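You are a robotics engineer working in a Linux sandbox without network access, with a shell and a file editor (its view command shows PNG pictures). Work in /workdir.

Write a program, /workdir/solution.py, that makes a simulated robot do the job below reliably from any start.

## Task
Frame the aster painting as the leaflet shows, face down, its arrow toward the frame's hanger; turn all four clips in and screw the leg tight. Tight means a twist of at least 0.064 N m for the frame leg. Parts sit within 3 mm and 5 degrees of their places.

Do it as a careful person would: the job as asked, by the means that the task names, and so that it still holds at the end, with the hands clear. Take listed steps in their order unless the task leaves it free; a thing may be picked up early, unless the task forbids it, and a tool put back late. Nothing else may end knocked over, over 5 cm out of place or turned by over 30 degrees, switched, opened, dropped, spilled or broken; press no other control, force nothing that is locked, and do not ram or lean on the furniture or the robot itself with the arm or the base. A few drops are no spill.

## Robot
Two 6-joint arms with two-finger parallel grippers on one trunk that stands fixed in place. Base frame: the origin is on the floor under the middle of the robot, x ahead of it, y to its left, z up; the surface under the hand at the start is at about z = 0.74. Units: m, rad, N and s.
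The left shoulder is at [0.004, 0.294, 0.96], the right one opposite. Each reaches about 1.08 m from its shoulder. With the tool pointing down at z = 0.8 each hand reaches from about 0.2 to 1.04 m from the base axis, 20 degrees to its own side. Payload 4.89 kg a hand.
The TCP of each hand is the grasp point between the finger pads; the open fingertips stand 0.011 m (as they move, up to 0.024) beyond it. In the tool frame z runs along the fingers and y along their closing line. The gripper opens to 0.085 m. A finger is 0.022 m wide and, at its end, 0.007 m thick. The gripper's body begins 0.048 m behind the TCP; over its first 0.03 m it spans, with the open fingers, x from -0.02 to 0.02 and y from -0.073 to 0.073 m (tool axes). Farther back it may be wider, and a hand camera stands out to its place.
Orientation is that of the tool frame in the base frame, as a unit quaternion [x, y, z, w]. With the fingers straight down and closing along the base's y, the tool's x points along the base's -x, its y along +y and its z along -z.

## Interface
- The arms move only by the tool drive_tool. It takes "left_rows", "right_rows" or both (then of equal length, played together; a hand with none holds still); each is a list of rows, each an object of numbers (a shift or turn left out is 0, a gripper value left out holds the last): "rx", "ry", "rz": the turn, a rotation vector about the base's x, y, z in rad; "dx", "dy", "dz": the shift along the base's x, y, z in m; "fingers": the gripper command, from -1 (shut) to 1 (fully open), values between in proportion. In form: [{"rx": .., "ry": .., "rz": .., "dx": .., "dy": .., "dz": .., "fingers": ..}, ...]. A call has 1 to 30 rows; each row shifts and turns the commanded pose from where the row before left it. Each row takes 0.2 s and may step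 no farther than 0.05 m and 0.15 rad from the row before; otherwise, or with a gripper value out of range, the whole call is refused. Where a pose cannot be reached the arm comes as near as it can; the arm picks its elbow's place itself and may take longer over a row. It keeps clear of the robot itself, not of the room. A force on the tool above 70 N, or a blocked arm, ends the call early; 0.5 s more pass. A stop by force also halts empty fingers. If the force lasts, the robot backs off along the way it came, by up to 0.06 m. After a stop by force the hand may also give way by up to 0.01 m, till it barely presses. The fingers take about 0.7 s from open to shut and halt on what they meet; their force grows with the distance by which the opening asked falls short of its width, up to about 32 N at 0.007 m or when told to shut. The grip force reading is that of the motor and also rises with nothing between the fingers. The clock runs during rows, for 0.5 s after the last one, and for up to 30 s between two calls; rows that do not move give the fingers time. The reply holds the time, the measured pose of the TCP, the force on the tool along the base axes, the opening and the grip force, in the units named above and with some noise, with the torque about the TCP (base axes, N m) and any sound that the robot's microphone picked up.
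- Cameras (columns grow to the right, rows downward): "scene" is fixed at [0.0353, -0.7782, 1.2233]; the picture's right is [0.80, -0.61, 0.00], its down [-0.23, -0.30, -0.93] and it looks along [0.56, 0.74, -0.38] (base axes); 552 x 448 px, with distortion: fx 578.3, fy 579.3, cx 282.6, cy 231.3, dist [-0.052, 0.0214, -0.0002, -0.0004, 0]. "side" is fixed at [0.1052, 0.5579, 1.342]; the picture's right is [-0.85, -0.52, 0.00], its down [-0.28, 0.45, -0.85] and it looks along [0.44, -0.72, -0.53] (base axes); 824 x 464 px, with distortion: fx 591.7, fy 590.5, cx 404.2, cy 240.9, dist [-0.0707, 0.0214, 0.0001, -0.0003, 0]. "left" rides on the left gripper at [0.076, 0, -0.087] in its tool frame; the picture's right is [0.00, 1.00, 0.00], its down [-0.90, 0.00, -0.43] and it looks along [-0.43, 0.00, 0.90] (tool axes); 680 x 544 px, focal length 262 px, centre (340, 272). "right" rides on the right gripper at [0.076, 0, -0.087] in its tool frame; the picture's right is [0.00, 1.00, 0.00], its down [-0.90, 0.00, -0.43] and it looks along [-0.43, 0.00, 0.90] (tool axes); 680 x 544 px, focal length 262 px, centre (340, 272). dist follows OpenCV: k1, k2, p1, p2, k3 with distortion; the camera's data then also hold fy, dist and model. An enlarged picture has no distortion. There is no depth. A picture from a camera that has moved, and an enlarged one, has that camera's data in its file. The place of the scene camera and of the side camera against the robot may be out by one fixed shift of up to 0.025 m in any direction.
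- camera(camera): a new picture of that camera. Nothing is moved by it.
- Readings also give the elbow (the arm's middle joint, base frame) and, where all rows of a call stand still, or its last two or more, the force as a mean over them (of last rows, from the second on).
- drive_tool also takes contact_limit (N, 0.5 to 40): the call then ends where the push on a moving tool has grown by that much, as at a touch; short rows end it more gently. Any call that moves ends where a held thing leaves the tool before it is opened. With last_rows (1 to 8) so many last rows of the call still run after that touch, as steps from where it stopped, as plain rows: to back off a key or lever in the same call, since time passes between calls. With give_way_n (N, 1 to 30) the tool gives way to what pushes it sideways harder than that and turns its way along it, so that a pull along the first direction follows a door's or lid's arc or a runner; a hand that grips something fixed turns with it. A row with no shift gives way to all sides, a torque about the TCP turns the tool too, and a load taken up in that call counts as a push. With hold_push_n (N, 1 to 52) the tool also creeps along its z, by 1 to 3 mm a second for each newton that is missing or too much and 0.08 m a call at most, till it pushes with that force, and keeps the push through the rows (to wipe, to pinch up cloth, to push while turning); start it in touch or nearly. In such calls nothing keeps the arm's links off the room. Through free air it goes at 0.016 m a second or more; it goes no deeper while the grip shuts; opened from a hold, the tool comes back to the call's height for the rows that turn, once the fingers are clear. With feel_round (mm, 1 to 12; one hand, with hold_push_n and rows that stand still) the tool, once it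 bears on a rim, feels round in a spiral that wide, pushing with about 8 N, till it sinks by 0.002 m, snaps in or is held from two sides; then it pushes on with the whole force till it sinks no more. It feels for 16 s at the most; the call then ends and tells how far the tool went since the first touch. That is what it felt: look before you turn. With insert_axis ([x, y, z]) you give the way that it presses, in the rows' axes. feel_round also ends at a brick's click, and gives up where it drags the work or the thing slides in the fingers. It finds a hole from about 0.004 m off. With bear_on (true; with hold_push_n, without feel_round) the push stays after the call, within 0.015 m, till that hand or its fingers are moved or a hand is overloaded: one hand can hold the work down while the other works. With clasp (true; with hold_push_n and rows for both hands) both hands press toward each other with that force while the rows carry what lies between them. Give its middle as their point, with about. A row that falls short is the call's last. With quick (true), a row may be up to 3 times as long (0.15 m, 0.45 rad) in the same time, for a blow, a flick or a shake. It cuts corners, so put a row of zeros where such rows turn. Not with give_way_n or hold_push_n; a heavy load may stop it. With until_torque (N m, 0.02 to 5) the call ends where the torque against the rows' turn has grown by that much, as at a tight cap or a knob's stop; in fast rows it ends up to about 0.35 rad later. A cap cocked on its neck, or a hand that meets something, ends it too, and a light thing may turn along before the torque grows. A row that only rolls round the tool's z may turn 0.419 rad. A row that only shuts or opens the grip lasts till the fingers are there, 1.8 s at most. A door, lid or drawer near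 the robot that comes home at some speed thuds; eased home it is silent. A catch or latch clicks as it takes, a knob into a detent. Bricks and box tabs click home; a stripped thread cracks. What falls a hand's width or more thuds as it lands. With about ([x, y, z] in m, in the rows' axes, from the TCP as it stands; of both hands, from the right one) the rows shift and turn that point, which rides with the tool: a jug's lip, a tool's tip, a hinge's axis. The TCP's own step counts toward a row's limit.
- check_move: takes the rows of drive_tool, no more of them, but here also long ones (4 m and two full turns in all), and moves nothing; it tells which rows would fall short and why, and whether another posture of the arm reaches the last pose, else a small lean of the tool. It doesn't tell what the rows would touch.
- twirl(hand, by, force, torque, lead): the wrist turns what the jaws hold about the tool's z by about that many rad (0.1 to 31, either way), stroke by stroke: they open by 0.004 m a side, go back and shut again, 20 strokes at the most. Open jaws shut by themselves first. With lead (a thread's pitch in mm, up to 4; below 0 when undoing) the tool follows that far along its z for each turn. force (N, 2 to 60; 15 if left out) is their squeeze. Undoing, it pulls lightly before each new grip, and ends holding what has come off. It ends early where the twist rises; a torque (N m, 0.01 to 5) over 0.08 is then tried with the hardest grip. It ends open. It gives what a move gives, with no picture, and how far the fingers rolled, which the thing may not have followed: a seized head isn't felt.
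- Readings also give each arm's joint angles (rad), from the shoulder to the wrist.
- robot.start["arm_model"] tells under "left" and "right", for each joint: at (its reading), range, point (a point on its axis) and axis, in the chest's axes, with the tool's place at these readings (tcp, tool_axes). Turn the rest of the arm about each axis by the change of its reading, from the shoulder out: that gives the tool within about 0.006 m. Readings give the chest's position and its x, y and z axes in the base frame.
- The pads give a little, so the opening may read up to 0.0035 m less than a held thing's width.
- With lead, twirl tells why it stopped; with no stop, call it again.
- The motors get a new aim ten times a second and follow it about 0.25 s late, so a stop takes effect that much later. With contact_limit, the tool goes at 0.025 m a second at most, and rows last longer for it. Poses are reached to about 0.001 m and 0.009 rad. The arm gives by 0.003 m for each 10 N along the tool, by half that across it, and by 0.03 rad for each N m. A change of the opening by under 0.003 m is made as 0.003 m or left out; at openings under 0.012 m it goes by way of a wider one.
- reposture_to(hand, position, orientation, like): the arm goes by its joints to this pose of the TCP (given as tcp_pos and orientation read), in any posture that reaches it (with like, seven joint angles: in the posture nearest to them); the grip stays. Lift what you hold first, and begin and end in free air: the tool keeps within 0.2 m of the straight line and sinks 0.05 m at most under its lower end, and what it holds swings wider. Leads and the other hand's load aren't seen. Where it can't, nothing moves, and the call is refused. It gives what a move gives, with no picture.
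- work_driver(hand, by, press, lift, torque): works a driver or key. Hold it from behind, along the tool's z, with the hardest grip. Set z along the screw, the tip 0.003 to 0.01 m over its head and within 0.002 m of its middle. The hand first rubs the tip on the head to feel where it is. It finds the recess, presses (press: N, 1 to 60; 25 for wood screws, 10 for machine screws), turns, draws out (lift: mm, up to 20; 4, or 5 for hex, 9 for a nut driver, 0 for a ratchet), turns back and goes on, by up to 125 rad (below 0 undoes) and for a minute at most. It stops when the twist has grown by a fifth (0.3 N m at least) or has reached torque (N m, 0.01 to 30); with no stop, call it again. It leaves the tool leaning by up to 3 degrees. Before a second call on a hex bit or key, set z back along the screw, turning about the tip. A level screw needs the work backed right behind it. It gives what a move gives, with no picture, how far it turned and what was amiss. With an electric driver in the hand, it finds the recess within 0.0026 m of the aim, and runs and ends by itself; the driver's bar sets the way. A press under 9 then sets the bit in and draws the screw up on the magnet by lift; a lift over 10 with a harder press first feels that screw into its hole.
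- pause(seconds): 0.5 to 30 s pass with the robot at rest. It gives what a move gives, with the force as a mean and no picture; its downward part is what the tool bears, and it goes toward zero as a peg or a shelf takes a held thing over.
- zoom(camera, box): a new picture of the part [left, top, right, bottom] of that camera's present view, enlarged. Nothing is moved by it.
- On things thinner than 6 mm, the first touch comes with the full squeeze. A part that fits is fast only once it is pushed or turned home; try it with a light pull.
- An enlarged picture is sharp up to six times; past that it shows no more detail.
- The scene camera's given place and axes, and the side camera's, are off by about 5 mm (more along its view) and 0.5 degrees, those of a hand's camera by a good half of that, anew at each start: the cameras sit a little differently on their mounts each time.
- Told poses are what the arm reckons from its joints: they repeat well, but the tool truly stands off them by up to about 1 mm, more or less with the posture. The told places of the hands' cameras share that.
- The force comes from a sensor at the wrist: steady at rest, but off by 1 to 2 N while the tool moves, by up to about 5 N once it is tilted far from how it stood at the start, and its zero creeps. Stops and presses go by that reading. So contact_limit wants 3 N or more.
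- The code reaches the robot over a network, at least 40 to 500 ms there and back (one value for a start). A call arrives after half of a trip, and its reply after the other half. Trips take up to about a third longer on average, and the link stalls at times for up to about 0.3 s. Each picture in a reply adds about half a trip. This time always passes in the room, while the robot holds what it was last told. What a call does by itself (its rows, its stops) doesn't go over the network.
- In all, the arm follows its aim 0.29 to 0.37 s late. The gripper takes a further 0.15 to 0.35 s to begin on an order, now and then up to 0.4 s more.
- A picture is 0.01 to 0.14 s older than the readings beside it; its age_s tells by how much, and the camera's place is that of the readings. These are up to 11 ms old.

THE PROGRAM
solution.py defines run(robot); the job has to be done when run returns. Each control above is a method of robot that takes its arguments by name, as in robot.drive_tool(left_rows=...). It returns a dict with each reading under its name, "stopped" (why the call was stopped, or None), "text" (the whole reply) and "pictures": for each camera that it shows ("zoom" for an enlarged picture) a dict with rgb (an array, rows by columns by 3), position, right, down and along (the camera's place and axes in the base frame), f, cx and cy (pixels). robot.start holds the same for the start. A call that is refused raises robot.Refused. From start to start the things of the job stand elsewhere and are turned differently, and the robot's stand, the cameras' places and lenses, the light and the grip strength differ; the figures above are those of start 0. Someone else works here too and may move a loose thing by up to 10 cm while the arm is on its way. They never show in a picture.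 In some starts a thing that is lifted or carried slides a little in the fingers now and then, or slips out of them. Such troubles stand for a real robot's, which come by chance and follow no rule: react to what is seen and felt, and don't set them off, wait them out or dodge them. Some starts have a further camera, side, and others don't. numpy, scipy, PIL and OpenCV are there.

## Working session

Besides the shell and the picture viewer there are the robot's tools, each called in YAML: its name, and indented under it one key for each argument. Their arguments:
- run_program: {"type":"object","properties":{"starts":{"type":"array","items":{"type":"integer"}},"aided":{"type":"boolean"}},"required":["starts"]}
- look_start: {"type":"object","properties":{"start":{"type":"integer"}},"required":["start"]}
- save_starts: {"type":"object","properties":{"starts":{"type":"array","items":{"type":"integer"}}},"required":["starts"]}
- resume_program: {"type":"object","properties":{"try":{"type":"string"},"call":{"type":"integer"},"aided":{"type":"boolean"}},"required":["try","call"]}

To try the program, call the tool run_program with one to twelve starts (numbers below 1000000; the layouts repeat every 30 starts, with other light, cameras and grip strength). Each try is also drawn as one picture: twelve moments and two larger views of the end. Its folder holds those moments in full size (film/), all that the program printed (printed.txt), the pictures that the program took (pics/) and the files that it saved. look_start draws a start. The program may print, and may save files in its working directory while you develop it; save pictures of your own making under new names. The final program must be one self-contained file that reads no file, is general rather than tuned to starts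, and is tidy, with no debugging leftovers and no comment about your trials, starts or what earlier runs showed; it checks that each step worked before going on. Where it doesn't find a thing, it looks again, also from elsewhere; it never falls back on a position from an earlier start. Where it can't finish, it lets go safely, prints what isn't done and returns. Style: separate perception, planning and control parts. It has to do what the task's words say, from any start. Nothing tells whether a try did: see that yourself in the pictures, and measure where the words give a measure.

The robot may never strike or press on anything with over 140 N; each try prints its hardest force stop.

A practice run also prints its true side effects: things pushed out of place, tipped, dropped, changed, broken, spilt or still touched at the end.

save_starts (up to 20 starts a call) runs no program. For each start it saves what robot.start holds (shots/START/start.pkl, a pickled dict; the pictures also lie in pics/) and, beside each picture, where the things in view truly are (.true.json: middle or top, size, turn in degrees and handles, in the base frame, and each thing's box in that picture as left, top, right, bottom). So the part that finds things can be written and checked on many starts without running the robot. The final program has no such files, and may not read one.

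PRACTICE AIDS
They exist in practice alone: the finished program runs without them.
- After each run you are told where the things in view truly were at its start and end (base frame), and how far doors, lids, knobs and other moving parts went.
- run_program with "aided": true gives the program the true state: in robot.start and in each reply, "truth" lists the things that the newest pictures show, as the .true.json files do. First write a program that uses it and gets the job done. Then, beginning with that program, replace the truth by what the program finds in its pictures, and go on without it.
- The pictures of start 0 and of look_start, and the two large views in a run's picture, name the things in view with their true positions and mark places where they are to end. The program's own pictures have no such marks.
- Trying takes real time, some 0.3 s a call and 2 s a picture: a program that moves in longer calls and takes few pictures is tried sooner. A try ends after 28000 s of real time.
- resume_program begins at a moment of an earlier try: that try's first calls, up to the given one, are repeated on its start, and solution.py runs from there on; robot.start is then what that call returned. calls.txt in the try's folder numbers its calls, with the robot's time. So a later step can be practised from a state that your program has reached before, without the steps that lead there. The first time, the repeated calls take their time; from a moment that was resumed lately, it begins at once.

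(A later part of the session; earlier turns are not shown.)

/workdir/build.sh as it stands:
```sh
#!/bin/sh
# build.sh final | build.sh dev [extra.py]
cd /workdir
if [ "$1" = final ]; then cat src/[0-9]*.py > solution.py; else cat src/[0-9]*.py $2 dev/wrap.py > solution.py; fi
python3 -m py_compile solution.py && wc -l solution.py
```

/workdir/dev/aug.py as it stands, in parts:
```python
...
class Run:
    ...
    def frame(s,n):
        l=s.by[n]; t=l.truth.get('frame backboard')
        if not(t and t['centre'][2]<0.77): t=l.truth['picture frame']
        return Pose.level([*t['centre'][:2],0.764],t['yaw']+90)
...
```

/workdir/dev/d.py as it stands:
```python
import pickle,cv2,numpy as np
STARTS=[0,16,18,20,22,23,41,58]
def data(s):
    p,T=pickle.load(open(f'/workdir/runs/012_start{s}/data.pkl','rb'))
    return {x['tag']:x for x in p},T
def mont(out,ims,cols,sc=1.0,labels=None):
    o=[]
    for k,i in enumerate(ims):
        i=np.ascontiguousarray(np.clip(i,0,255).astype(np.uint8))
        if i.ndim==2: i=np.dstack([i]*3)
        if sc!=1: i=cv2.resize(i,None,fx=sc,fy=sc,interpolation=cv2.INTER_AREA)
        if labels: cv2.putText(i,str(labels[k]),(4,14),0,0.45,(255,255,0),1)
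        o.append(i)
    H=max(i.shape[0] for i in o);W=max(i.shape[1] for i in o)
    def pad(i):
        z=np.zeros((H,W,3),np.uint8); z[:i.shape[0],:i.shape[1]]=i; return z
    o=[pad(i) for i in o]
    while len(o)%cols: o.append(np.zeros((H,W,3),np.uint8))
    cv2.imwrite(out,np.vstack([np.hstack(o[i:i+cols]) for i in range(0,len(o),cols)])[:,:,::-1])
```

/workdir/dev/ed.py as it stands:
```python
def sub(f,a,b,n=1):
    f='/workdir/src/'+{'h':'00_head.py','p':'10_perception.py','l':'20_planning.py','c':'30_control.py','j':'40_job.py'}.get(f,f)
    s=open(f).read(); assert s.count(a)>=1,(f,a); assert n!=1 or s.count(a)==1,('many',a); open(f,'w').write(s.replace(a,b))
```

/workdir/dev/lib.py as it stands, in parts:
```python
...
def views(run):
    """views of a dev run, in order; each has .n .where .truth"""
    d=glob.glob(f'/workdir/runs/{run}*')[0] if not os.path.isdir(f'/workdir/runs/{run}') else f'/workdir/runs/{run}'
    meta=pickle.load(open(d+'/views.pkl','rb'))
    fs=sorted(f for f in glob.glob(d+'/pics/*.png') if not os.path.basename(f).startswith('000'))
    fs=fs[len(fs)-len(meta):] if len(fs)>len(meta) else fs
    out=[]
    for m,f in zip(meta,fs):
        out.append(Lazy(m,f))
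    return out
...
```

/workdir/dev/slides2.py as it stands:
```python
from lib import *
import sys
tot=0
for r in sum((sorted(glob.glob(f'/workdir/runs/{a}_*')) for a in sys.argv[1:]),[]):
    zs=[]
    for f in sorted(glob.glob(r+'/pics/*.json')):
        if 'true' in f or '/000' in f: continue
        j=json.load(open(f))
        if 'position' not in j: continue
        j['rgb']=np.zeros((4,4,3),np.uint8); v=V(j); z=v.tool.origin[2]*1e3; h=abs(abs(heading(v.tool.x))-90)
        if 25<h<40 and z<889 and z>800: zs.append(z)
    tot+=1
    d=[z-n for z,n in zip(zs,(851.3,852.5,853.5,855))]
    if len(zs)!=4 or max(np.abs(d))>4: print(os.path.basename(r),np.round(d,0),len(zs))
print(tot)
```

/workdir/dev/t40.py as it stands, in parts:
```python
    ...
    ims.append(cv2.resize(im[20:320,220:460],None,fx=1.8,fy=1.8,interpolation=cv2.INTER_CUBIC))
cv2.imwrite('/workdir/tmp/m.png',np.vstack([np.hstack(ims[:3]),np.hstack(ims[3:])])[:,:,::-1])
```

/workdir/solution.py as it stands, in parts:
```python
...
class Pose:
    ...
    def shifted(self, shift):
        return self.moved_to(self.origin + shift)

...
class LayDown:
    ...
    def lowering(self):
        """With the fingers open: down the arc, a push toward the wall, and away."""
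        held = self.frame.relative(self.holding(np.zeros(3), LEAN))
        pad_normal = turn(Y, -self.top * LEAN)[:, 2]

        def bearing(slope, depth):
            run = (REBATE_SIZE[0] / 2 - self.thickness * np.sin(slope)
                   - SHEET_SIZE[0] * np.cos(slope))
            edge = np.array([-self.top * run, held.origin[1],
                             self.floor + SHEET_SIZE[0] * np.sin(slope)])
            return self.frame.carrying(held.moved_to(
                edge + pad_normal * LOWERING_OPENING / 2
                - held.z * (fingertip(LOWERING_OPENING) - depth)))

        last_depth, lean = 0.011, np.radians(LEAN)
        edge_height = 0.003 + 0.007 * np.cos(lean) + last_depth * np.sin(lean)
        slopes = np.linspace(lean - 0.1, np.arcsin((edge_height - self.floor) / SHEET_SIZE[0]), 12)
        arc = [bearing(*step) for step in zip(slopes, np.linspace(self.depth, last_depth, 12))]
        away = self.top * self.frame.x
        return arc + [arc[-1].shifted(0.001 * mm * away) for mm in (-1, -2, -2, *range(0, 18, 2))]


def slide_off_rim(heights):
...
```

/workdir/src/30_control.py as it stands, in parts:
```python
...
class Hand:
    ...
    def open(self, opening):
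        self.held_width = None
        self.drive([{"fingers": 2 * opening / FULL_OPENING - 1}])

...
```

resume_program:
  try: "048_start615"
  call: 76
  aided: true

```text
start 615: the program ran to its end; ended at 182 s after 14 calls; force stops 0; side effects: none; picture: runs/050_start615/film.png
truly, at the start (base frame, m): acrylic pane middle [0.295, -0.175, 0.799], turned -90.0 degrees; window mount middle [0.43, 0.305, 0.799], turned -90.0 degrees; aster painting middle [0.43, -0.175, 0.799], turned -90.0 degrees; frame backboard middle [0.291, 0.305, 0.799], turned -90.0 degrees; frame leg middle [0.26, -0.005, 0.788], turned -90.0 degrees; right turn clip middle [0.398, -0.018, 0.767], turned to 0.0 degrees (shut 0.0, open 90.0); picture frame leaflet middle [0.688, 0.095, 0.873], turned -97.0 degrees; left turn clip middle [0.402, 0.148, 0.767], turned to 0.0 degrees (shut 0.0, open 90.0); far turn clip middle [0.458, 0.097, 0.767], turned to 0.0 degrees (shut 0.0, open 90.0); near turn clip middle [0.342, 0.017, 0.767], turned to 0.0 degrees (shut 0.0, open 90.0); picture frame middle [0.4, 0.065, 0.757], turned -90.0 degrees; picture frame drawing board middle [0.37, 0.065, 0.75], turned -90.0 degrees
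truly, at the end (base frame, m): acrylic pane middle [0.401, 0.064, 0.755], turned -90.0 degrees; window mount middle [0.43, 0.305, 0.799], turned -90.0 degrees; aster painting middle [0.43, -0.175, 0.799], turned -90.0 degrees; frame backboard middle [0.29, 0.305, 0.799], turned -90.0 degrees; frame leg middle [0.26, -0.005, 0.788], turned -90.0 degrees; near turn clip middle [0.342, 0.015, 0.767], turned to 0.0 degrees (shut 0.0, open 90.0); picture frame drawing board middle [0.37, 0.065, 0.75], turned -90.0 degrees; picture frame middle [0.4, 0.063, 0.757], turned -90.0 degrees; right turn clip middle [0.398, -0.02, 0.767], turned to 0.0 degrees (shut 0.0, open 90.0); left turn clip middle [0.403, 0.146, 0.767], turned to 0.0 degrees (shut 0.0, open 90.0); far turn clip middle [0.458, 0.095, 0.767], turned to 0.0 degrees (shut 0.0, open 90.0); picture frame leaflet middle [0.688, 0.095, 0.873], turned -97.0 degrees
truly, parts that move: right turn clip turns from 0 (shut) to 90 (open) degrees: 0 at the start, 0 to 0 on the way, 0 at the end; left turn clip turns from 0 (shut) to 90 (open) degrees: 0 at the start, 0 to 0 on the way, 0 at the end; far turn clip turns from 0 (shut) to 90 (open) degrees: 0 at the start, 0 to 0 on the way, 0 at the end; near turn clip turns from 0 (shut) to 90 (open) degrees: 0 at the start, 0 to 0 on the way, 0 at the end
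depth 44.4 err [0.2 0.  1. ]
lean fr 0.4 tilt 60 foot 50.5 754.8 -90.0
open fr 0.4 tilt 55 foot 50.3 754.2 -90.0
arc fr 0.4 tilt 18 foot 48.5 754.2 -89.0
push2 fr 0.4 tilt 17 foot 49.8 755.1 -90.0
[-0.4, -0.7, -0.1]
push4 fr 0.4 tilt 18 foot 51.5 755.2 -90.0
[-0.7, -0.5, 0.1]
push6 fr 0.4 tilt 18 foot 51.5 755.2 -90.0
[-0.4, -0.8, -0.6]
away fr 0.4 tilt 0 foot 52.0 755.0 -90.0
```

resume_program:
  try: "048_start621"
  call: 76
  aided: true

```text
start 621: the program ran to its end; ended at 207 s after 14 calls; force stops 0; side effects: none; picture: runs/051_start621/film.png
truly, at the start (base frame, m): acrylic pane middle [0.295, -0.225, 0.799], turned -90.0 degrees; window mount middle [0.43, 0.255, 0.799], turned -90.0 degrees; aster painting middle [0.43, -0.225, 0.799], turned -90.0 degrees; frame backboard middle [0.291, 0.255, 0.799], turned -90.0 degrees; frame leg middle [0.26, -0.055, 0.788], turned -90.0 degrees; picture frame leaflet middle [0.674, 0.105, 0.873], turned -101.0 degrees; light switch rocker middle [0.986, 0.35, 1.143], turned to 7.0 degrees (shut -7.0, open 7.0); right turn clip middle [0.398, -0.068, 0.767], turned to 0.0 degrees (shut 0.0, open 90.0); far turn clip middle [0.458, 0.047, 0.767], turned to 0.0 degrees (shut 0.0, open 90.0); near turn clip middle [0.342, -0.033, 0.767], turned to 0.0 degrees (shut 0.0, open 90.0); picture frame middle [0.4, 0.015, 0.757], turned -90.0 degrees; picture frame drawing board middle [0.37, 0.015, 0.75], turned -90.0 degrees; left turn clip middle [0.402, 0.098, 0.767], turned to 0.0 degrees (shut 0.0, open 90.0)
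truly, at the end (base frame, m): acrylic pane middle [0.401, 0.012, 0.755], turned -90.0 degrees; window mount middle [0.43, 0.255, 0.799], turned -90.0 degrees; aster painting middle [0.43, -0.225, 0.799], turned -90.0 degrees; frame backboard middle [0.29, 0.255, 0.799], turned -90.0 degrees; frame leg middle [0.26, -0.055, 0.788], turned -90.0 degrees; near turn clip middle [0.343, -0.037, 0.767], turned to 0.0 degrees (shut 0.0, open 90.0); picture frame drawing board middle [0.37, 0.015, 0.75], turned -90.0 degrees; picture frame middle [0.401, 0.012, 0.757], turned -90.0 degrees; right turn clip middle [0.399, -0.071, 0.767], turned to 0.0 degrees (shut 0.0, open 90.0); left turn clip middle [0.402, 0.095, 0.767], turned to 0.0 degrees (shut 0.0, open 90.0); far turn clip middle [0.458, 0.044, 0.767], turned to 0.0 degrees (shut 0.0, open 90.0); picture frame leaflet middle [0.674, 0.105, 0.873], turned -101.0 degrees
truly, parts that move: light switch rocker turns from -7 (shut) to 7 (open) degrees: 7 at the start, 7 to 7 on the way, 7 at the end; right turn clip turns from 0 (shut) to 90 (open) degrees: 0 at the start, 0 to 0 on the way, 0 at the end; far turn clip turns from 0 (shut) to 90 (open) degrees: 0 at the start, 0 to 0 on the way, 0 at the end; near turn clip turns from 0 (shut) to 90 (open) degrees: 0 at the start, 0 to 0 on the way, 0 at the end; left turn clip turns from 0 (shut) to 90 (open) degrees: 0 at the start, 0 to 0 on the way, 0 at the end
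depth 46.1 err [ 1.   0.  -0.1]
lean fr 0.4 tilt 60 foot 49.5 755.8 -89.0
open fr 0.4 tilt 55 foot 49.3 754.2 -89.0
arc fr 0.4 tilt 18 foot 47.5 755.2 -89.0
push2 fr 0.4 tilt 18 foot 48.5 755.2 -90.0
[1.1, 0.6, -1.4]
push4 fr 0.4 tilt 17 foot 51.8 755.1 -90.0
[0.8, 0.2, -1.9]
push6 fr 0.401 tilt 19 foot 51.2 754.4 -90.0
[-0.1, -0.3, -1.5]
away fr 0.401 tilt 0 foot 51.0 755.0 -90.0
```

```bash
cd /workdir && python3 - <<'E'
import sys; sys.path.insert(0,'dev')
from ed import sub
sub('l','''        away = self.top * self.frame.x
        return arc + [arc[-1].shifted(0.001 * mm * away) for mm in (-1, -2, -2, *range(0, 18, 2))]
''','''        away = self.top * self.frame.x
        millimetres = (-2, -4, -5, -5, *range(-4, 18, 2))
        return arc + [arc[-1].shifted(0.001 * mm * away) for mm in millimetres]
''')
E
./build.sh final && cp solution.py tmp/solution_052.py
```

```text
1395 solution.py
```

run_program:
  starts: [625,626,627,628,629,630,631,632,633,634,635,636]

```text
start 625: the program ran to its end; ended at 696 s after 258 calls; force stops 0; side effects: none; picture: runs/052_start625/film.png
truly, at the start (base frame, m): acrylic pane middle [0.295, -0.225, 0.799], turned -90.0 degrees; window mount middle [0.43, 0.255, 0.799], turned -90.0 degrees; aster painting middle [0.43, -0.225, 0.799], turned -90.0 degrees; frame backboard middle [0.291, 0.255, 0.799], turned -90.0 degrees; frame leg middle [0.26, -0.055, 0.788], turned -90.0 degrees; picture frame leaflet middle [0.64, 0.105, 0.873], turned -89.0 degrees; far turn clip middle [0.458, 0.047, 0.767], turned to 0.0 degrees (shut 0.0, open 90.0); right turn clip middle [0.398, -0.068, 0.767], turned to 0.0 degrees (shut 0.0, open 90.0); left turn clip middle [0.402, 0.098, 0.767],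 turned to 0.0 degrees (shut 0.0, open 90.0)
truly, at the end (base frame, m): acrylic pane middle [0.398, 0.011, 0.755], turned -91.0 degrees; window mount middle [0.397, 0.01, 0.757], turned -90.0 degrees; aster painting middle [0.397, 0.011, 0.759], turned -90.0 degrees; frame backboard middle [0.397, 0.011, 0.764], turned -91.0 degrees; frame leg middle [0.423, 0.01, 0.797], turned -91.0 degrees; right turn clip middle [0.404, -0.062, 0.767], turned to 89.8 degrees (shut 0.0, open 90.0); left turn clip middle [0.39, 0.083, 0.767], turned to 89.9 degrees (shut 0.0, open 90.0); near turn clip middle [0.349, -0.027, 0.767], turned to 89.8 degrees (shut 0.0, open 90.0); far turn clip middle [0.445, 0.052, 0.767], turned to 90.0 degrees (shut 0.0, open 90.0); picture frame leaflet middle [0.64, 0.105, 0.873], turned -89.0 degrees
truly, parts that move: far turn clip turns from 0 (shut) to 90 (open) degrees: 0 at the start, 0 to 90 on the way, 90 at the end; right turn clip turns from 0 (shut) to 90 (open) degrees: 0 at the start, 0 to 89.8 on the way, 89.8 at the end; left turn clip turns from 0 (shut) to 90 (open) degrees: 0 at the start, 0 to 89.9 on the way, 89.9 at the end; near turn clip turns from 0 (shut) to 90 (open) degrees: 0 at the start, 0 to 89.8 on the way, 89.8 at the end
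The leg has taken a twist of 0.12 N m.
The painting is framed, the clips are turned in and the leg is tight.

start 626: the program ran to its end; ended at 644 s after 255 calls; force stops 0; side effects: none; picture: runs/052_start626/film.png
truly, at the start (base frame, m): acrylic pane middle [0.295, -0.175, 0.799], turned -90.0 degrees; window mount middle [0.43, 0.305, 0.799], turned -90.0 degrees; aster painting middle [0.43, -0.175, 0.799], turned -90.0 degrees; frame backboard middle [0.291, 0.305, 0.799], turned -90.0 degrees; frame leg middle [0.26, -0.005, 0.788], turned -90.0 degrees; picture frame leaflet middle [0.69, 0.112, 0.873], turned -100.0 degrees; left turn clip middle [0.402, 0.148, 0.767], turned to 0.0 degrees (shut 0.0, open 90.0); far turn clip middle [0.458, 0.097, 0.767], turned to 0.0 degrees (shut 0.0, open 90.0); right turn clip middle [0.398, -0.018, 0.767], turned to 0.0 degrees (shut 0.0, open 90.0); near turn clip middle [0.342, 0.017, 0.767], turned to 0.0 degrees (shut 0.0, open 90.0); picture frame middle [0.4, 0.065, 0.757], turned -90.0 degrees; picture frame drawing board middle [0.37, 0.065, 0.75], turned -90.0 degrees
truly, at the end (base frame, m): acrylic pane middle [0.4, 0.065, 0.755], turned -91.0 degrees; window mount middle [0.4, 0.064, 0.757], turned -91.0 degrees; aster painting middle [0.4, 0.065, 0.759], turned -92.0 degrees; frame backboard middle [0.4, 0.064, 0.764], turned -92.0 degrees; frame leg middle [0.426, 0.063, 0.797], turned -92.0 degrees; left turn clip middle [0.394, 0.137, 0.767], turned to 90.1 degrees (shut 0.0, open 90.0); right turn clip middle [0.406, -0.008, 0.767], turned to 89.3 degrees (shut 0.0, open 90.0); near turn clip middle [0.352, 0.027, 0.767], turned to 90.2 degrees (shut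 0.0, open 90.0); far turn clip middle [0.448, 0.105, 0.767], turned to 89.8 degrees (shut 0.0, open 90.0)
truly, parts that move: left turn clip turns from 0 (shut) to 90 (open) degrees: 0 at the start, 0 to 90.1 on the way, 90.1 at the end; far turn clip turns from 0 (shut) to 90 (open) degrees: 0 at the start, 0 to 89.9 on the way, 89.8 at the end; right turn clip turns from 0 (shut) to 90 (open) degrees: 0 at the start, 0 to 89.3 on the way, 89.3 at the end; near turn clip turns from 0 (shut) to 90 (open) degrees: 0 at the start, 0 to 90.2 on the way, 90.2 at the end
The leg has taken a twist of 0.12 N m.
The painting is framed, the clips are turned in and the leg is tight.

start 627: the program ran to its end; ended at 650 s after 253 calls; force stops 0; side effects: none; picture: runs/052_start627/film.png
truly, at the start (base frame, m): acrylic pane middle [0.295, -0.225, 0.799], turned -90.0 degrees; window mount middle [0.43, 0.255, 0.799], turned -90.0 degrees; aster painting middle [0.43, -0.225, 0.799], turned -90.0 degrees; frame backboard middle [0.291, 0.255, 0.799], turned -90.0 degrees; frame leg middle [0.26, -0.055, 0.788], turned -90.0 degrees; picture frame leaflet middle [0.673, -0.027, 0.873], turned -97.0 degrees; left turn clip middle [0.402, 0.098, 0.767], turned to 0.0 degrees (shut 0.0, open 90.0); far turn clip middle [0.458, 0.047, 0.767], turned to 0.0 degrees (shut 0.0, open 90.0); right turn clip middle [0.398, -0.068, 0.767], turned to 0.0 degrees (shut 0.0, open 90.0); picture frame middle [0.4, 0.015, 0.757], turned -90.0 degrees; picture frame drawing board middle [0.37, 0.015, 0.75], turned -90.0 degrees; near turn clip middle [0.342, -0.033, 0.767], turned to 0.0 degrees (shut 0.0, open 90.0)
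truly, at the end (base frame, m): acrylic pane middle [0.399, 0.012, 0.755], turned -90.0 degrees; window mount middle [0.398, 0.013, 0.757], turned -91.0 degrees; aster painting middle [0.398, 0.013, 0.759], turned -91.0 degrees; frame backboard middle [0.398, 0.012, 0.764], turned -91.0 degrees; frame leg middle [0.424, 0.012, 0.797], turned -90.0 degrees; right turn clip middle [0.406, -0.061, 0.767], turned to 89.3 degrees (shut 0.0, open 90.0); left turn clip middle [0.391, 0.085, 0.767], turned to 90.2 degrees (shut 0.0, open 90.0); near turn clip middle [0.351, -0.026, 0.767], turned to 90.2 degrees (shut 0.0, open 90.0); far turn clip middle [0.446, 0.054, 0.767], turned to 90.3 degrees (shut 0.0, open 90.0)
truly, parts that move: left turn clip turns from 0 (shut) to 90 (open) degrees: 0 at the start, 0 to 90.2 on the way, 90.2 at the end; far turn clip turns from 0 (shut) to 90 (open) degrees: 0 at the start, 0 to 90.3 on the way, 90.3 at the end; right turn clip turns from 0 (shut) to 90 (open) degrees: 0 at the start, 0 to 89.5 on the way, 89.3 at the end; near turn clip turns from 0 (shut) to 90 (open) degrees: 0 at the start, 0 to 90.2 on the way, 90.2 at the end
The leg has taken a twist of 0.12 N m.
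The painting is framed, the clips are turned in and the leg is tight.

start 628: the program ran to its end; ended at 796 s after 265 calls; force stops 0; side effects: none; picture: runs/052_start628/film.png
truly, at the start (base frame, m): acrylic pane middle [0.345, -0.325, 0.799], turned -90.0 degrees; window mount middle [0.48, 0.155, 0.799], turned -90.0 degrees; aster painting middle [0.48, -0.325, 0.799], turned -90.0 degrees; frame backboard middle [0.341, 0.155, 0.799], turned -90.0 degrees; frame leg middle [0.31, -0.155, 0.788], turned -90.0 degrees; left turn clip middle [0.452, -0.002, 0.767], turned to 0.0 degrees (shut 0.0, open 90.0); far turn clip middle [0.508, -0.053, 0.767], turned to 0.0 degrees (shut 0.0, open 90.0); picture frame leaflet middle [0.692, -0.125, 0.873], turned -90.0 degrees; picture frame middle [0.45, -0.085, 0.757], turned -90.0 degrees; picture frame drawing board middle [0.42, -0.085, 0.75], turned -90.0 degrees; near turn clip middle [0.392, -0.133, 0.767], turned to 0.0 degrees (shut 0.0, open 90.0); right turn clip middle [0.448, -0.168, 0.767], turned to 0.0 degrees (shut 0.0, open 90.0)
truly, at the end (base frame, m): acrylic pane middle [0.452, -0.079, 0.755], turned -91.0 degrees; window mount middle [0.452, -0.08, 0.757], turned -91.0 degrees; aster painting middle [0.452, -0.079, 0.759], turned -91.0 degrees; frame backboard middle [0.452, -0.079, 0.764], turned -92.0 degrees; frame leg middle [0.478, -0.08, 0.797], turned -94.0 degrees; left turn clip middle [0.445, -0.007, 0.767], turned to 90.1 degrees (shut 0.0, open 90.0); right turn clip middle [0.459, -0.152, 0.767], turned to 90.8 degrees (shut 0.0, open 90.0); far turn clip middle [0.5, -0.038, 0.767], turned to 90.0 degrees (shut 0.0, open 90.0); near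 turn clip middle [0.404, -0.117, 0.767], turned to 90.2 degrees (shut 0.0, open 90.0)
truly, parts that move: left turn clip turns from 0 (shut) to 90 (open) degrees: 0 at the start, 0 to 90.1 on the way, 90.1 at the end; far turn clip turns from 0 (shut) to 90 (open) degrees: 0 at the start, 0 to 90 on the way, 90 at the end; near turn clip turns from 0 (shut) to 90 (open) degrees: 0 at the start, 0 to 90.2 on the way, 90.2 at the end; right turn clip turns from 0 (shut) to 90 (open) degrees: 0 at the start, 0 to 90.8 on the way, 90.8 at the end
The leg has taken a twist of 0.12 N m.
The painting is framed, the clips are turned in and the leg is tight.

start 629: the program ran to its end; ended at 636 s after 255 calls; force stops 0; side effects: none; picture: runs/052_start629/film.png
truly, at the start (base frame, m): acrylic pane middle [0.295, -0.175, 0.799], turned -90.0 degrees; window mount middle [0.43, 0.305, 0.799], turned -90.0 degrees; aster painting middle [0.43, -0.175, 0.799], turned -90.0 degrees; frame backboard middle [0.291, 0.305, 0.799], turned -90.0 degrees; frame leg middle [0.26, -0.005, 0.788], turned -90.0 degrees; picture frame leaflet middle [0.656, 0.12, 0.873], turned -84.0 degrees; light switch rocker middle [0.986, 0.4, 1.143], turned to 7.0 degrees (shut -7.0, open 7.0); right turn clip middle [0.398, -0.018, 0.767], turned to 0.0 degrees (shut 0.0, open 90.0); far turn clip middle [0.458, 0.097, 0.767], turned to 0.0 degrees (shut 0.0, open 90.0); near turn clip middle [0.342, 0.017, 0.767], turned to 0.0 degrees (shut 0.0, open 90.0); picture frame middle [0.4, 0.065, 0.757], turned -90.0 degrees; picture frame drawing board middle [0.37, 0.065, 0.75], turned -90.0 degrees; left turn clip middle [0.402, 0.148, 0.767], turned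 to 0.0 degrees (shut 0.0, open 90.0)
truly, at the end (base frame, m): window mount middle [0.399, 0.064, 0.757], turned -90.0 degrees; aster painting middle [0.399, 0.065, 0.759], turned -90.0 degrees; frame backboard middle [0.4, 0.064, 0.764], turned -91.0 degrees; frame leg middle [0.426, 0.064, 0.797], turned -93.0 degrees; left turn clip middle [0.392, 0.137, 0.767], turned to 89.7 degrees (shut 0.0, open 90.0); right turn clip middle [0.408, -0.008, 0.767], turned to 91.5 degrees (shut 0.0, open 90.0); near turn clip middle [0.352, 0.026, 0.767], turned to 89.5 degrees (shut 0.0, open 90.0); far turn clip middle [0.447, 0.106, 0.767], turned to 89.4 degrees (shut 0.0, open 90.0)
truly, parts that move: light switch rocker turns from -7 (shut) to 7 (open) degrees: 7 at the start, 7 to 7 on the way, 7 at the end; right turn clip turns from 0 (shut) to 90 (open) degrees: 0 at the start, 0 to 91.5 on the way, 91.5 at the end; far turn clip turns from 0 (shut) to 90 (open) degrees: 0 at the start, 0 to 89.4 on the way, 89.4 at the end; near turn clip turns from 0 (shut) to 90 (open) degrees: 0 at the start, 0 to 89.5 on the way, 89.5 at the end; left turn clip turns from 0 (shut) to 90 (open) degrees: 0 at the start, 0 to 89.7 on the way, 89.7 at the end
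The leg has taken a twist of 0.12 N m.
The painting is framed, the clips are turned in and the leg is tight.

start 630: the program ran to its end; ended at 668 s after 257 calls; force stops 0; side effects: none; picture: runs/052_start630/film.png
truly, at the start (base frame, m): acrylic pane middle [0.395, -0.325, 0.799], turned -90.0 degrees; window mount middle [0.53, 0.155, 0.799], turned -90.0 degrees; aster painting middle [0.53, -0.325, 0.799], turned -90.0 degrees; frame backboard middle [0.391, 0.155, 0.799], turned -90.0 degrees; frame leg middle [0.36, -0.155, 0.788], turned -90.0 degrees; left turn clip middle [0.502, -0.002, 0.767], turned to 0.0 degrees (shut 0.0, open 90.0); far turn clip middle [0.558, -0.053, 0.767], turned to 0.0 degrees (shut 0.0, open 90.0); picture frame middle [0.5, -0.085, 0.757], turned -90.0 degrees; picture frame leaflet middle [0.768, -0.059, 0.873], turned -99.0 degrees; picture frame drawing board middle [0.47, -0.085, 0.75], turned -90.0 degrees; right turn clip middle [0.498, -0.168, 0.767], turned to 0.0 degrees (shut 0.0, open 90.0); near turn clip middle [0.442, -0.133, 0.767], turned to 0.0 degrees (shut 0.0, open 90.0)
truly, at the end (base frame, m): acrylic pane middle [0.501, -0.081, 0.755], turned -92.0 degrees; window mount middle [0.501, -0.08, 0.757], turned -92.0 degrees; aster painting middle [0.5, -0.081, 0.759], turned -92.0 degrees; frame backboard middle [0.501, -0.081, 0.764], turned -92.0 degrees; frame leg middle [0.527, -0.082, 0.797], turned -92.0 degrees; left turn clip middle [0.495, -0.008, 0.767], turned to 89.6 degrees (shut 0.0, open 90.0); right turn clip middle [0.506, -0.154, 0.767], turned to 89.9 degrees (shut 0.0, open 90.0); near turn clip middle [0.452, -0.118, 0.767], turned to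 90.0 degrees (shut 0.0, open 90.0); far turn clip middle [0.549, -0.04, 0.767], turned to 90.1 degrees (shut 0.0, open 90.0)
truly, parts that move: left turn clip turns from 0 (shut) to 90 (open) degrees: 0 at the start, 0 to 89.7 on the way, 89.6 at the end; far turn clip turns from 0 (shut) to 90 (open) degrees: 0 at the start, 0 to 90.1 on the way, 90.1 at the end; right turn clip turns from 0 (shut) to 90 (open) degrees: 0 at the start, 0 to 89.9 on the way, 89.9 at the end; near turn clip turns from 0 (shut) to 90 (open) degrees: 0 at the start, 0 to 90 on the way, 90 at the end
The leg has taken a twist of 0.12 N m.
The painting is framed, the clips are turned in and the leg is tight.

start 631: the program ran to its end; ended at 647 s after 259 calls; force stops 0; side effects: none; picture: runs/052_start631/film.png
truly, at the start (base frame, m): acrylic pane middle [0.345, -0.275, 0.799], turned -90.0 degrees; window mount middle [0.48, 0.205, 0.799], turned -90.0 degrees; aster painting middle [0.48, -0.275, 0.799], turned -90.0 degrees; frame backboard middle [0.341, 0.205, 0.799], turned -90.0 degrees; frame leg middle [0.31, -0.105, 0.788], turned -90.0 degrees; picture frame leaflet middle [0.709, 0.033, 0.873], turned -90.0 degrees; left turn clip middle [0.452, 0.048, 0.767], turned to 0.0 degrees (shut 0.0, open 90.0); far turn clip middle [0.508, -0.003, 0.767], turned to 0.0 degrees (shut 0.0, open 90.0); picture frame middle [0.45, -0.035, 0.757], turned -90.0 degrees; picture frame drawing board middle [0.42, -0.035, 0.75], turned -90.0 degrees; near turn clip middle [0.392, -0.083, 0.767], turned to 0.0 degrees (shut 0.0, open 90.0); right turn clip middle [0.448, -0.118, 0.767], turned to 0.0 degrees (shut 0.0, open 90.0)
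truly, at the end (base frame, m): acrylic pane middle [0.451, -0.036, 0.755], turned -89.0 degrees; window mount middle [0.451, -0.036, 0.757], turned -90.0 degrees; aster painting middle [0.45, -0.036, 0.759], turned -90.0 degrees; frame backboard middle [0.45, -0.036, 0.764], turned -90.0 degrees; frame leg middle [0.476, -0.036, 0.797], turned -91.0 degrees; left turn clip middle [0.442, 0.036, 0.767], turned to 89.8 degrees (shut 0.0, open 90.0); right turn clip middle [0.459, -0.109, 0.767], turned to 90.7 degrees (shut 0.0, open 90.0); near turn clip middle [0.403, -0.075, 0.767], turned to 89.7 degrees (shut 0.0, open 90.0); far turn clip middle [0.497, 0.006, 0.767], turned to 89.8 degrees (shut 0.0, open 90.0)
truly, parts that move: left turn clip turns from 0 (shut) to 90 (open) degrees: 0 at the start, 0 to 89.9 on the way, 89.8 at the end; far turn clip turns from 0 (shut) to 90 (open) degrees: 0 at the start, 0 to 89.8 on the way, 89.8 at the end; near turn clip turns from 0 (shut) to 90 (open) degrees: 0 at the start, 0 to 89.7 on the way, 89.7 at the end; right turn clip turns from 0 (shut) to 90 (open) degrees: 0 at the start, 0 to 90.7 on the way, 90.7 at the end
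The leg has taken a twist of 0.12 N m.
The painting is framed, the clips are turned in and the leg is tight.

start 632: the program ran to its end; ended at 717 s after 254 calls; force stops 0; side effects: none; picture: runs/052_start632/film.png
truly, at the start (base frame, m): acrylic pane middle [0.295, -0.225, 0.799], turned -90.0 degrees; window mount middle [0.43, 0.255, 0.799], turned -90.0 degrees; aster painting middle [0.43, -0.225, 0.799], turned -90.0 degrees; frame backboard middle [0.291, 0.255, 0.799], turned -90.0 degrees; frame leg middle [0.26, -0.055, 0.788], turned -90.0 degrees; picture frame leaflet middle [0.663, 0.143, 0.873], turned -94.0 degrees; left turn clip middle [0.402, 0.098, 0.767], turned to 0.0 degrees (shut 0.0, open 90.0); far turn clip middle [0.458, 0.047, 0.767], turned to 0.0 degrees (shut 0.0, open 90.0); picture frame middle [0.4, 0.015, 0.757], turned -90.0 degrees; picture frame drawing board middle [0.37, 0.015, 0.75], turned -90.0 degrees; near turn clip middle [0.342, -0.033, 0.767], turned to 0.0 degrees (shut 0.0, open 90.0); right turn clip middle [0.398, -0.068, 0.767], turned to 0.0 degrees (shut 0.0, open 90.0)
truly, at the end (base frame, m): acrylic pane middle [0.401, 0.013, 0.755], turned -90.0 degrees; window mount middle [0.401, 0.013, 0.757], turned -90.0 degrees; aster painting middle [0.401, 0.013, 0.759], turned -90.0 degrees; frame backboard middle [0.401, 0.013, 0.764], turned -90.0 degrees; frame leg middle [0.427, 0.013, 0.797], turned -91.0 degrees; left turn clip middle [0.392, 0.085, 0.767], turned to 89.9 degrees (shut 0.0, open 90.0); right turn clip middle [0.409, -0.06, 0.767], turned to 89.9 degrees (shut 0.0, open 90.0); near turn clip middle [0.353, -0.025, 0.767], turned to 89.9 degrees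 (shut 0.0, open 90.0); far turn clip middle [0.448, 0.055, 0.767], turned to 90.3 degrees (shut 0.0, open 90.0); picture frame leaflet middle [0.663, 0.143, 0.873], turned -94.0 degrees
truly, parts that move: left turn clip turns from 0 (shut) to 90 (open) degrees: 0 at the start, 0 to 89.9 on the way, 89.9 at the end; far turn clip turns from 0 (shut) to 90 (open) degrees: 0 at the start, 0 to 90.3 on the way, 90.3 at the end; near turn clip turns from 0 (shut) to 90 (open) degrees: 0 at the start, 0 to 90 on the way, 89.9 at the end; right turn clip turns from 0 (shut) to 90 (open) degrees: 0 at the start, 0 to 89.9 on the way, 89.9 at the end
The leg has taken a twist of 0.12 N m.
The painting is framed, the clips are turned in and the leg is tight.

start 633: the program ran to its end; ended at 663 s after 260 calls; force stops 0; side effects: none; picture: runs/052_start633/film.png
truly, at the start (base frame, m): acrylic pane middle [0.295, -0.225, 0.799], turned -90.0 degrees; window mount middle [0.43, 0.255, 0.799], turned -90.0 degrees; aster painting middle [0.43, -0.225, 0.799], turned -90.0 degrees; frame backboard middle [0.291, 0.255, 0.799], turned -90.0 degrees; frame leg middle [0.26, -0.055, 0.788], turned -90.0 degrees; picture frame leaflet middle [0.657, 0.018, 0.873], turned -87.0 degrees; right turn clip middle [0.398, -0.068, 0.767], turned to 0.0 degrees (shut 0.0, open 90.0); far turn clip middle [0.458, 0.047, 0.767], turned to 0.0 degrees (shut 0.0, open 90.0); left turn clip middle [0.402, 0.098, 0.767], turned to 0.0 degrees (shut 0.0, open 90.0); near turn clip middle [0.342, -0.033, 0.767], turned to 0.0 degrees (shut 0.0, open 90.0); picture frame middle [0.4, 0.015, 0.757], turned -90.0 degrees; picture frame drawing board middle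 [0.37, 0.015, 0.75], turned -90.0 degrees
truly, at the end (base frame, m): acrylic pane middle [0.4, 0.019, 0.755], turned -91.0 degrees; window mount middle [0.401, 0.018, 0.757], turned -91.0 degrees; aster painting middle [0.401, 0.019, 0.759], turned -91.0 degrees; frame backboard middle [0.4, 0.019, 0.764], turned -92.0 degrees; frame leg middle [0.426, 0.018, 0.797], turned -92.0 degrees; left turn clip middle [0.394, 0.091, 0.767], turned to 90.0 degrees (shut 0.0, open 90.0); right turn clip middle [0.406, -0.054, 0.767], turned to 89.9 degrees (shut 0.0, open 90.0); far turn clip middle [0.449, 0.06, 0.767], turned to 90.5 degrees (shut 0.0, open 90.0); near turn clip middle [0.352, -0.018, 0.767], turned to 90.3 degrees (shut 0.0, open 90.0)
truly, parts that move: right turn clip turns from 0 (shut) to 90 (open) degrees: 0 at the start, 0 to 89.9 on the way, 89.9 at the end; far turn clip turns from 0 (shut) to 90 (open) degrees: 0 at the start, 0 to 90.5 on the way, 90.5 at the end; left turn clip turns from 0 (shut) to 90 (open) degrees: 0 at the start, 0 to 90 on the way, 90 at the end; near turn clip turns from 0 (shut) to 90 (open) degrees: 0 at the start, 0 to 90.3 on the way, 90.3 at the end
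The leg has taken a twist of 0.12 N m.
The painting is framed, the clips are turned in and the leg is tight.

start 634: the program ran to its end; ended at 652 s after 255 calls; force stops 0; side effects: none; picture: runs/052_start634/film.png
truly, at the start (base frame, m): acrylic pane middle [0.295, -0.225, 0.799], turned -90.0 degrees; window mount middle [0.43, 0.255, 0.799], turned -90.0 degrees; aster painting middle [0.43, -0.225, 0.799], turned -90.0 degrees; frame backboard middle [0.291, 0.255, 0.799], turned -90.0 degrees; frame leg middle [0.26, -0.055, 0.788], turned -90.0 degrees; left turn clip middle [0.402, 0.098, 0.767], turned to 0.0 degrees (shut 0.0, open 90.0); far turn clip middle [0.458, 0.047, 0.767], turned to 0.0 degrees (shut 0.0, open 90.0); picture frame leaflet middle [0.676, -0.047, 0.873], turned -95.0 degrees; picture frame middle [0.4, 0.015, 0.757], turned -90.0 degrees; right turn clip middle [0.398, -0.068, 0.767], turned to 0.0 degrees (shut 0.0, open 90.0); picture frame drawing board middle [0.37, 0.015, 0.75], turned -90.0 degrees; near turn clip middle [0.342, -0.033, 0.767], turned to 0.0 degrees (shut 0.0, open 90.0)
truly, at the end (base frame, m): acrylic pane middle [0.396, 0.021, 0.755], turned -89.0 degrees; window mount middle [0.396, 0.021, 0.757], turned -89.0 degrees; aster painting middle [0.396, 0.021, 0.759], turned -89.0 degrees; frame backboard middle [0.396, 0.021, 0.764], turned -89.0 degrees; frame leg middle [0.422, 0.022, 0.797], turned -92.0 degrees; left turn clip middle [0.386, 0.093, 0.767], turned to 90.2 degrees (shut 0.0, open 90.0); right turn clip middle [0.406, -0.051, 0.767], turned to 92.4 degrees (shut 0.0, open 90.0); far turn clip middle [0.442, 0.064, 0.767], turned to 90.7 degrees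 (shut 0.0, open 90.0); near turn clip middle [0.349, -0.018, 0.767], turned to 89.8 degrees (shut 0.0, open 90.0)
truly, parts that move: left turn clip turns from 0 (shut) to 90 (open) degrees: 0 at the start, 0 to 90.2 on the way, 90.2 at the end; far turn clip turns from 0 (shut) to 90 (open) degrees: 0 at the start, 0 to 90.7 on the way, 90.7 at the end; right turn clip turns from 0 (shut) to 90 (open) degrees: 0 at the start, 0 to 92.4 on the way, 92.4 at the end; near turn clip turns from 0 (shut) to 90 (open) degrees: 0 at the start, 0 to 89.8 on the way, 89.8 at the end
The leg has taken a twist of 0.12 N m.
The painting is framed, the clips are turned in and the leg is tight.

start 635: the program ran to its end; ended at 714 s after 258 calls; force stops 0; side effects: none; picture: runs/052_start635/film.png
truly, at the start (base frame, m): acrylic pane middle [0.295, -0.225, 0.799], turned -90.0 degrees; window mount middle [0.43, 0.255, 0.799], turned -90.0 degrees; aster painting middle [0.43, -0.225, 0.799], turned -90.0 degrees; frame backboard middle [0.291, 0.255, 0.799], turned -90.0 degrees; frame leg middle [0.26, -0.055, 0.788], turned -90.0 degrees; picture frame leaflet middle [0.642, 0.012, 0.873], turned -90.0 degrees; left turn clip middle [0.402, 0.098, 0.767], turned to 0.0 degrees (shut 0.0, open 90.0); right turn clip middle [0.398, -0.068, 0.767], turned to 0.0 degrees (shut 0.0, open 90.0); far turn clip middle [0.458, 0.047, 0.767], turned to 0.0 degrees (shut 0.0, open 90.0); picture frame middle [0.4, 0.015, 0.757], turned -90.0 degrees; near turn clip middle [0.342, -0.033, 0.767], turned to 0.0 degrees (shut 0.0, open 90.0)
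truly, at the end (base frame, m): acrylic pane middle [0.4, 0.013, 0.755], turned -91.0 degrees; window mount middle [0.399, 0.014, 0.757], turned -91.0 degrees; aster painting middle [0.399, 0.013, 0.759], turned -92.0 degrees; frame backboard middle [0.399, 0.013, 0.764], turned -92.0 degrees; frame leg middle [0.425, 0.012, 0.797], turned -93.0 degrees; right turn clip middle [0.406, -0.06, 0.767], turned to 90.1 degrees (shut 0.0, open 90.0); left turn clip middle [0.394, 0.086, 0.767], turned to 89.9 degrees (shut 0.0, open 90.0); near turn clip middle [0.351, -0.024, 0.767], turned to 89.9 degrees (shut 0.0, open 90.0); far turn clip middle [0.448, 0.054, 0.767], turned to 89.8 degrees (shut 0.0, open 90.0)
truly, parts that move: left turn clip turns from 0 (shut) to 90 (open) degrees: 0 at the start, 0 to 89.9 on the way, 89.9 at the end; right turn clip turns from 0 (shut) to 90 (open) degrees: 0 at the start, 0 to 90.1 on the way, 90.1 at the end; far turn clip turns from 0 (shut) to 90 (open) degrees: 0 at the start, 0 to 89.8 on the way, 89.8 at the end; near turn clip turns from 0 (shut) to 90 (open) degrees: 0 at the start, 0 to 89.9 on the way, 89.9 at the end
The leg has taken a twist of 0.12 N m.
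The painting is framed, the clips are turned in and the leg is tight.

start 636: the program ran to its end; ended at 646 s after 256 calls; force stops 0; side effects: none; picture: runs/052_start636/film.png
truly, at the start (base frame, m): acrylic pane middle [0.295, -0.225, 0.799], turned -90.0 degrees; window mount middle [0.43, 0.255, 0.799], turned -90.0 degrees; aster painting middle [0.43, -0.225, 0.799], turned -90.0 degrees; frame backboard middle [0.291, 0.255, 0.799], turned -90.0 degrees; frame leg middle [0.26, -0.055, 0.788], turned -90.0 degrees; picture frame leaflet middle [0.669, 0.026, 0.873], turned -84.0 degrees; right turn clip middle [0.398, -0.068, 0.767], turned to 0.0 degrees (shut 0.0, open 90.0); far turn clip middle [0.458, 0.047, 0.767], turned to 0.0 degrees (shut 0.0, open 90.0); picture frame middle [0.4, 0.015, 0.757], turned -90.0 degrees; near turn clip middle [0.342, -0.033, 0.767], turned to 0.0 degrees (shut 0.0, open 90.0); left turn clip middle [0.402, 0.098, 0.767], turned to 0.0 degrees (shut 0.0, open 90.0); picture frame drawing board middle [0.37, 0.015, 0.75], turned -90.0 degrees; light switch rocker middle [0.986, 0.35, 1.143], turned to 7.0 degrees (shut -7.0, open 7.0)
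truly, at the end (base frame, m): acrylic pane middle [0.4, 0.022, 0.755], turned -90.0 degrees; window mount middle [0.399, 0.022, 0.757], turned -90.0 degrees; aster painting middle [0.399, 0.023, 0.759], turned -90.0 degrees; frame backboard middle [0.4, 0.023, 0.764], turned -91.0 degrees; frame leg middle [0.426, 0.022, 0.797], turned -92.0 degrees; left turn clip middle [0.392, 0.095, 0.767], turned to 89.9 degrees (shut 0.0, open 90.0); right turn clip middle [0.408, -0.05, 0.767], turned to 90.4 degrees (shut 0.0, open 90.0); far turn clip middle [0.447, 0.064, 0.767], turned to 90.1 degrees (shut 0.0, open 90.0); near turn clip middle [0.352, -0.016, 0.767], turned to 90.4 degrees (shut 0.0, open 90.0)
truly, parts that move: right turn clip turns from 0 (shut) to 90 (open) degrees: 0 at the start, 0 to 90.4 on the way, 90.4 at the end; far turn clip turns from 0 (shut) to 90 (open) degrees: 0 at the start, 0 to 90.1 on the way, 90.1 at the end; near turn clip turns from 0 (shut) to 90 (open) degrees: 0 at the start, 0 to 90.4 on the way, 90.4 at the end; left turn clip turns from 0 (shut) to 90 (open) degrees: 0 at the start, 0 to 89.9 on the way, 89.9 at the end; light switch rocker turns from -7 (shut) to 7 (open) degrees: 7 at the start, 7 to 7 on the way, 7 at the end
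The leg has taken a twist of 0.12 N m.
The painting is framed, the clips are turned in and the leg is tight.
```

```bash
cd /workdir && for s in 625 626 627 628 629 630 631 632 633 634 635 636; do echo -n "$s: "; awk '{ if ($4=="camera") {printf "%d ", n; n=0} else n++ } END {print n}' runs/052_start$s/calls.txt | cut -d' ' -f24-; done; cd dev && sed -e 's/(851.3,852.5,853.5,855)/(837.3,838.5,839.5,841)/; s/z<889/z<886/' slides2.py > slides3.py && python3 slides3.py 048 052
```

```text
625: 1 5 4 3 5 8 1 5 4 3 5 8 1 6 4 3 5 7 2 1 1 5 5 3 5 7 1 7 8 7 8 2 1 6 20
626: 1 5 4 3 5 8 1 5 5 3 5 8 1 5 4 3 5 7 2 1 1 5 4 3 5 7 1 7 8 7 8 2 1 5 19
627: 1 5 4 3 5 8 1 6 4 3 5 8 1 5 4 3 5 7 2 1 1 5 4 3 5 7 1 7 7 7 7 2 1 5 19
628: 1 6 4 3 5 9 1 6 4 3 5 8 1 5 4 3 5 7 2 1 1 6 4 3 5 7 1 8 7 7 8 7 2 1 5 18
629: 1 5 4 3 5 8 1 5 4 3 5 8 1 5 4 3 5 7 2 1 1 6 5 3 5 7 1 7 7 7 8 2 1 6 18
630: 1 7 5 3 5 8 1 5 4 3 5 9 1 5 4 3 5 7 2 1 1 6 4 3 5 7 1 7 7 7 8 2 1 5 18
631: 1 6 4 3 5 8 1 5 4 3 5 9 1 6 5 3 5 7 2 1 1 6 4 3 5 7 1 7 8 7 7 2 1 5 20
632: 1 5 4 3 5 8 1 6 4 3 5 8 1 5 4 3 5 7 2 1 1 5 4 3 5 7 1 7 8 7 8 2 1 5 18
633: 1 7 4 3 5 8 1 5 4 3 5 8 1 5 4 3 5 7 2 1 1 5 4 3 5 7 1 8 9 7 9 2 1 6 19
634: 1 7 4 3 5 8 1 5 4 3 5 8 1 5 4 3 5 7 2 1 1 5 4 3 5 7 1 7 7 7 8 2 1 6 18
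635: 1 6 4 3 5 8 1 5 4 3 5 8 1 5 4 3 5 7 2 1 1 7 5 3 5 7 1 7 8 7 8 2 1 6 18
636: 1 6 4 3 5 8 1 5 4 3 5 8 1 5 4 3 5 7 2 1 1 5 5 3 5 7 1 7 7 7 8 2 1 7 18
048_start613 [-10.  -3.  -1.  -1.] 4
048_start614 [-9.  4. -1. -2.] 4
048_start615 [-9. -2. -1. -1.] 4
048_start616 [-10.  -4.  -2.  -3.] 4
048_start617 [-10.  -3.  -3.  -2.] 4
048_start618 [-9. -3. -1. -2.] 4
048_start619 [-10.  -4.  -3.  -4.] 4
048_start620 [-10.  -4.  -1.  -2.] 4
048_start621 [-10.  -4.   2.  -3.] 4
048_start622 [-9. -3. -1. -2.] 4
048_start623 [-10.   2.   2.  -3.] 4
048_start624 [-9. -3. -2. -3.] 4
052_start625 [-9. -4. -1. -2.] 4
052_start626 [-8. -3. -2. -2.] 4
052_start627 [-10.  -4.  -2.  -3.] 4
052_start628 [-9. -3. -2. -2.] 4
052_start629 [-10.  -3.  -1.  -3.] 4
052_start630 [-10.  -3.  -2.  -2.] 4
052_start631 [-10.  -3.  -2.  -2.] 4
052_start632 [-8. -2. -1. -1.] 4
052_start633 [-9. -3. -2. -3.] 4
052_start634 [-11.  -3.  -2.  -1.] 4
052_start635 [-9. -3. -2. -2.] 4
052_start636 [-10.  -4.  -3.  -2.] 4
24
```

View /workdir/runs/052_start628/film.png

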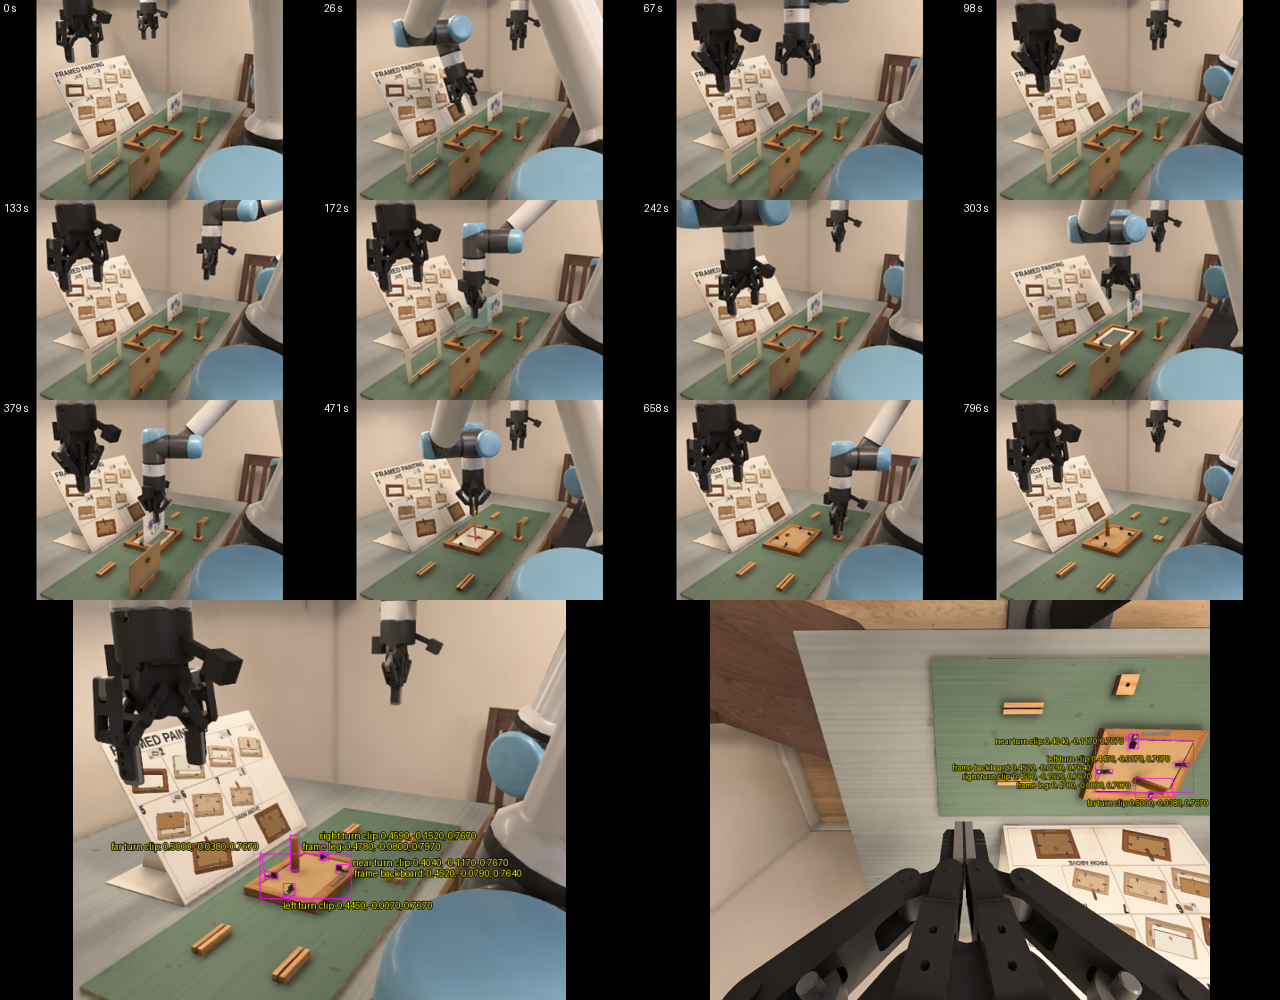

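```bash
cd /workdir/dev && cat > t41.py <<'E'
from lib import *
import sys
ims=[]
for r in sorted(glob.glob(f'/workdir/runs/{sys.argv[1]}_*')):
    calls=[l.split() for l in open(r+'/calls.txt')]
    cams=[int(c[0]) for c in calls if c[-1]=='camera']
    fs=sorted(f for f in glob.glob(r+'/pics/*.png') if '/000' not in f)
    gaps=np.diff(cams)-1
    k=[i for i in range(len(gaps)-3) if list(gaps[i:i+3])==[2,1,1] and gaps[i-1]>=7][0]
    im=cv2.imread(fs[k])[20:320,220:460].copy()
    cv2.putText(im,r[-3:],(2,295),0,0.6,(255,255,255),2)
    ims.append(cv2.resize(im,None,fx=0.8,fy=0.8,interpolation=cv2.INTER_AREA))
cv2.imwrite('/workdir/tmp/m.png',np.vstack([np.hstack(ims[:6]),np.hstack(ims[6:])]))
E
python3 t41.py 052
```

```text
(no output)
```

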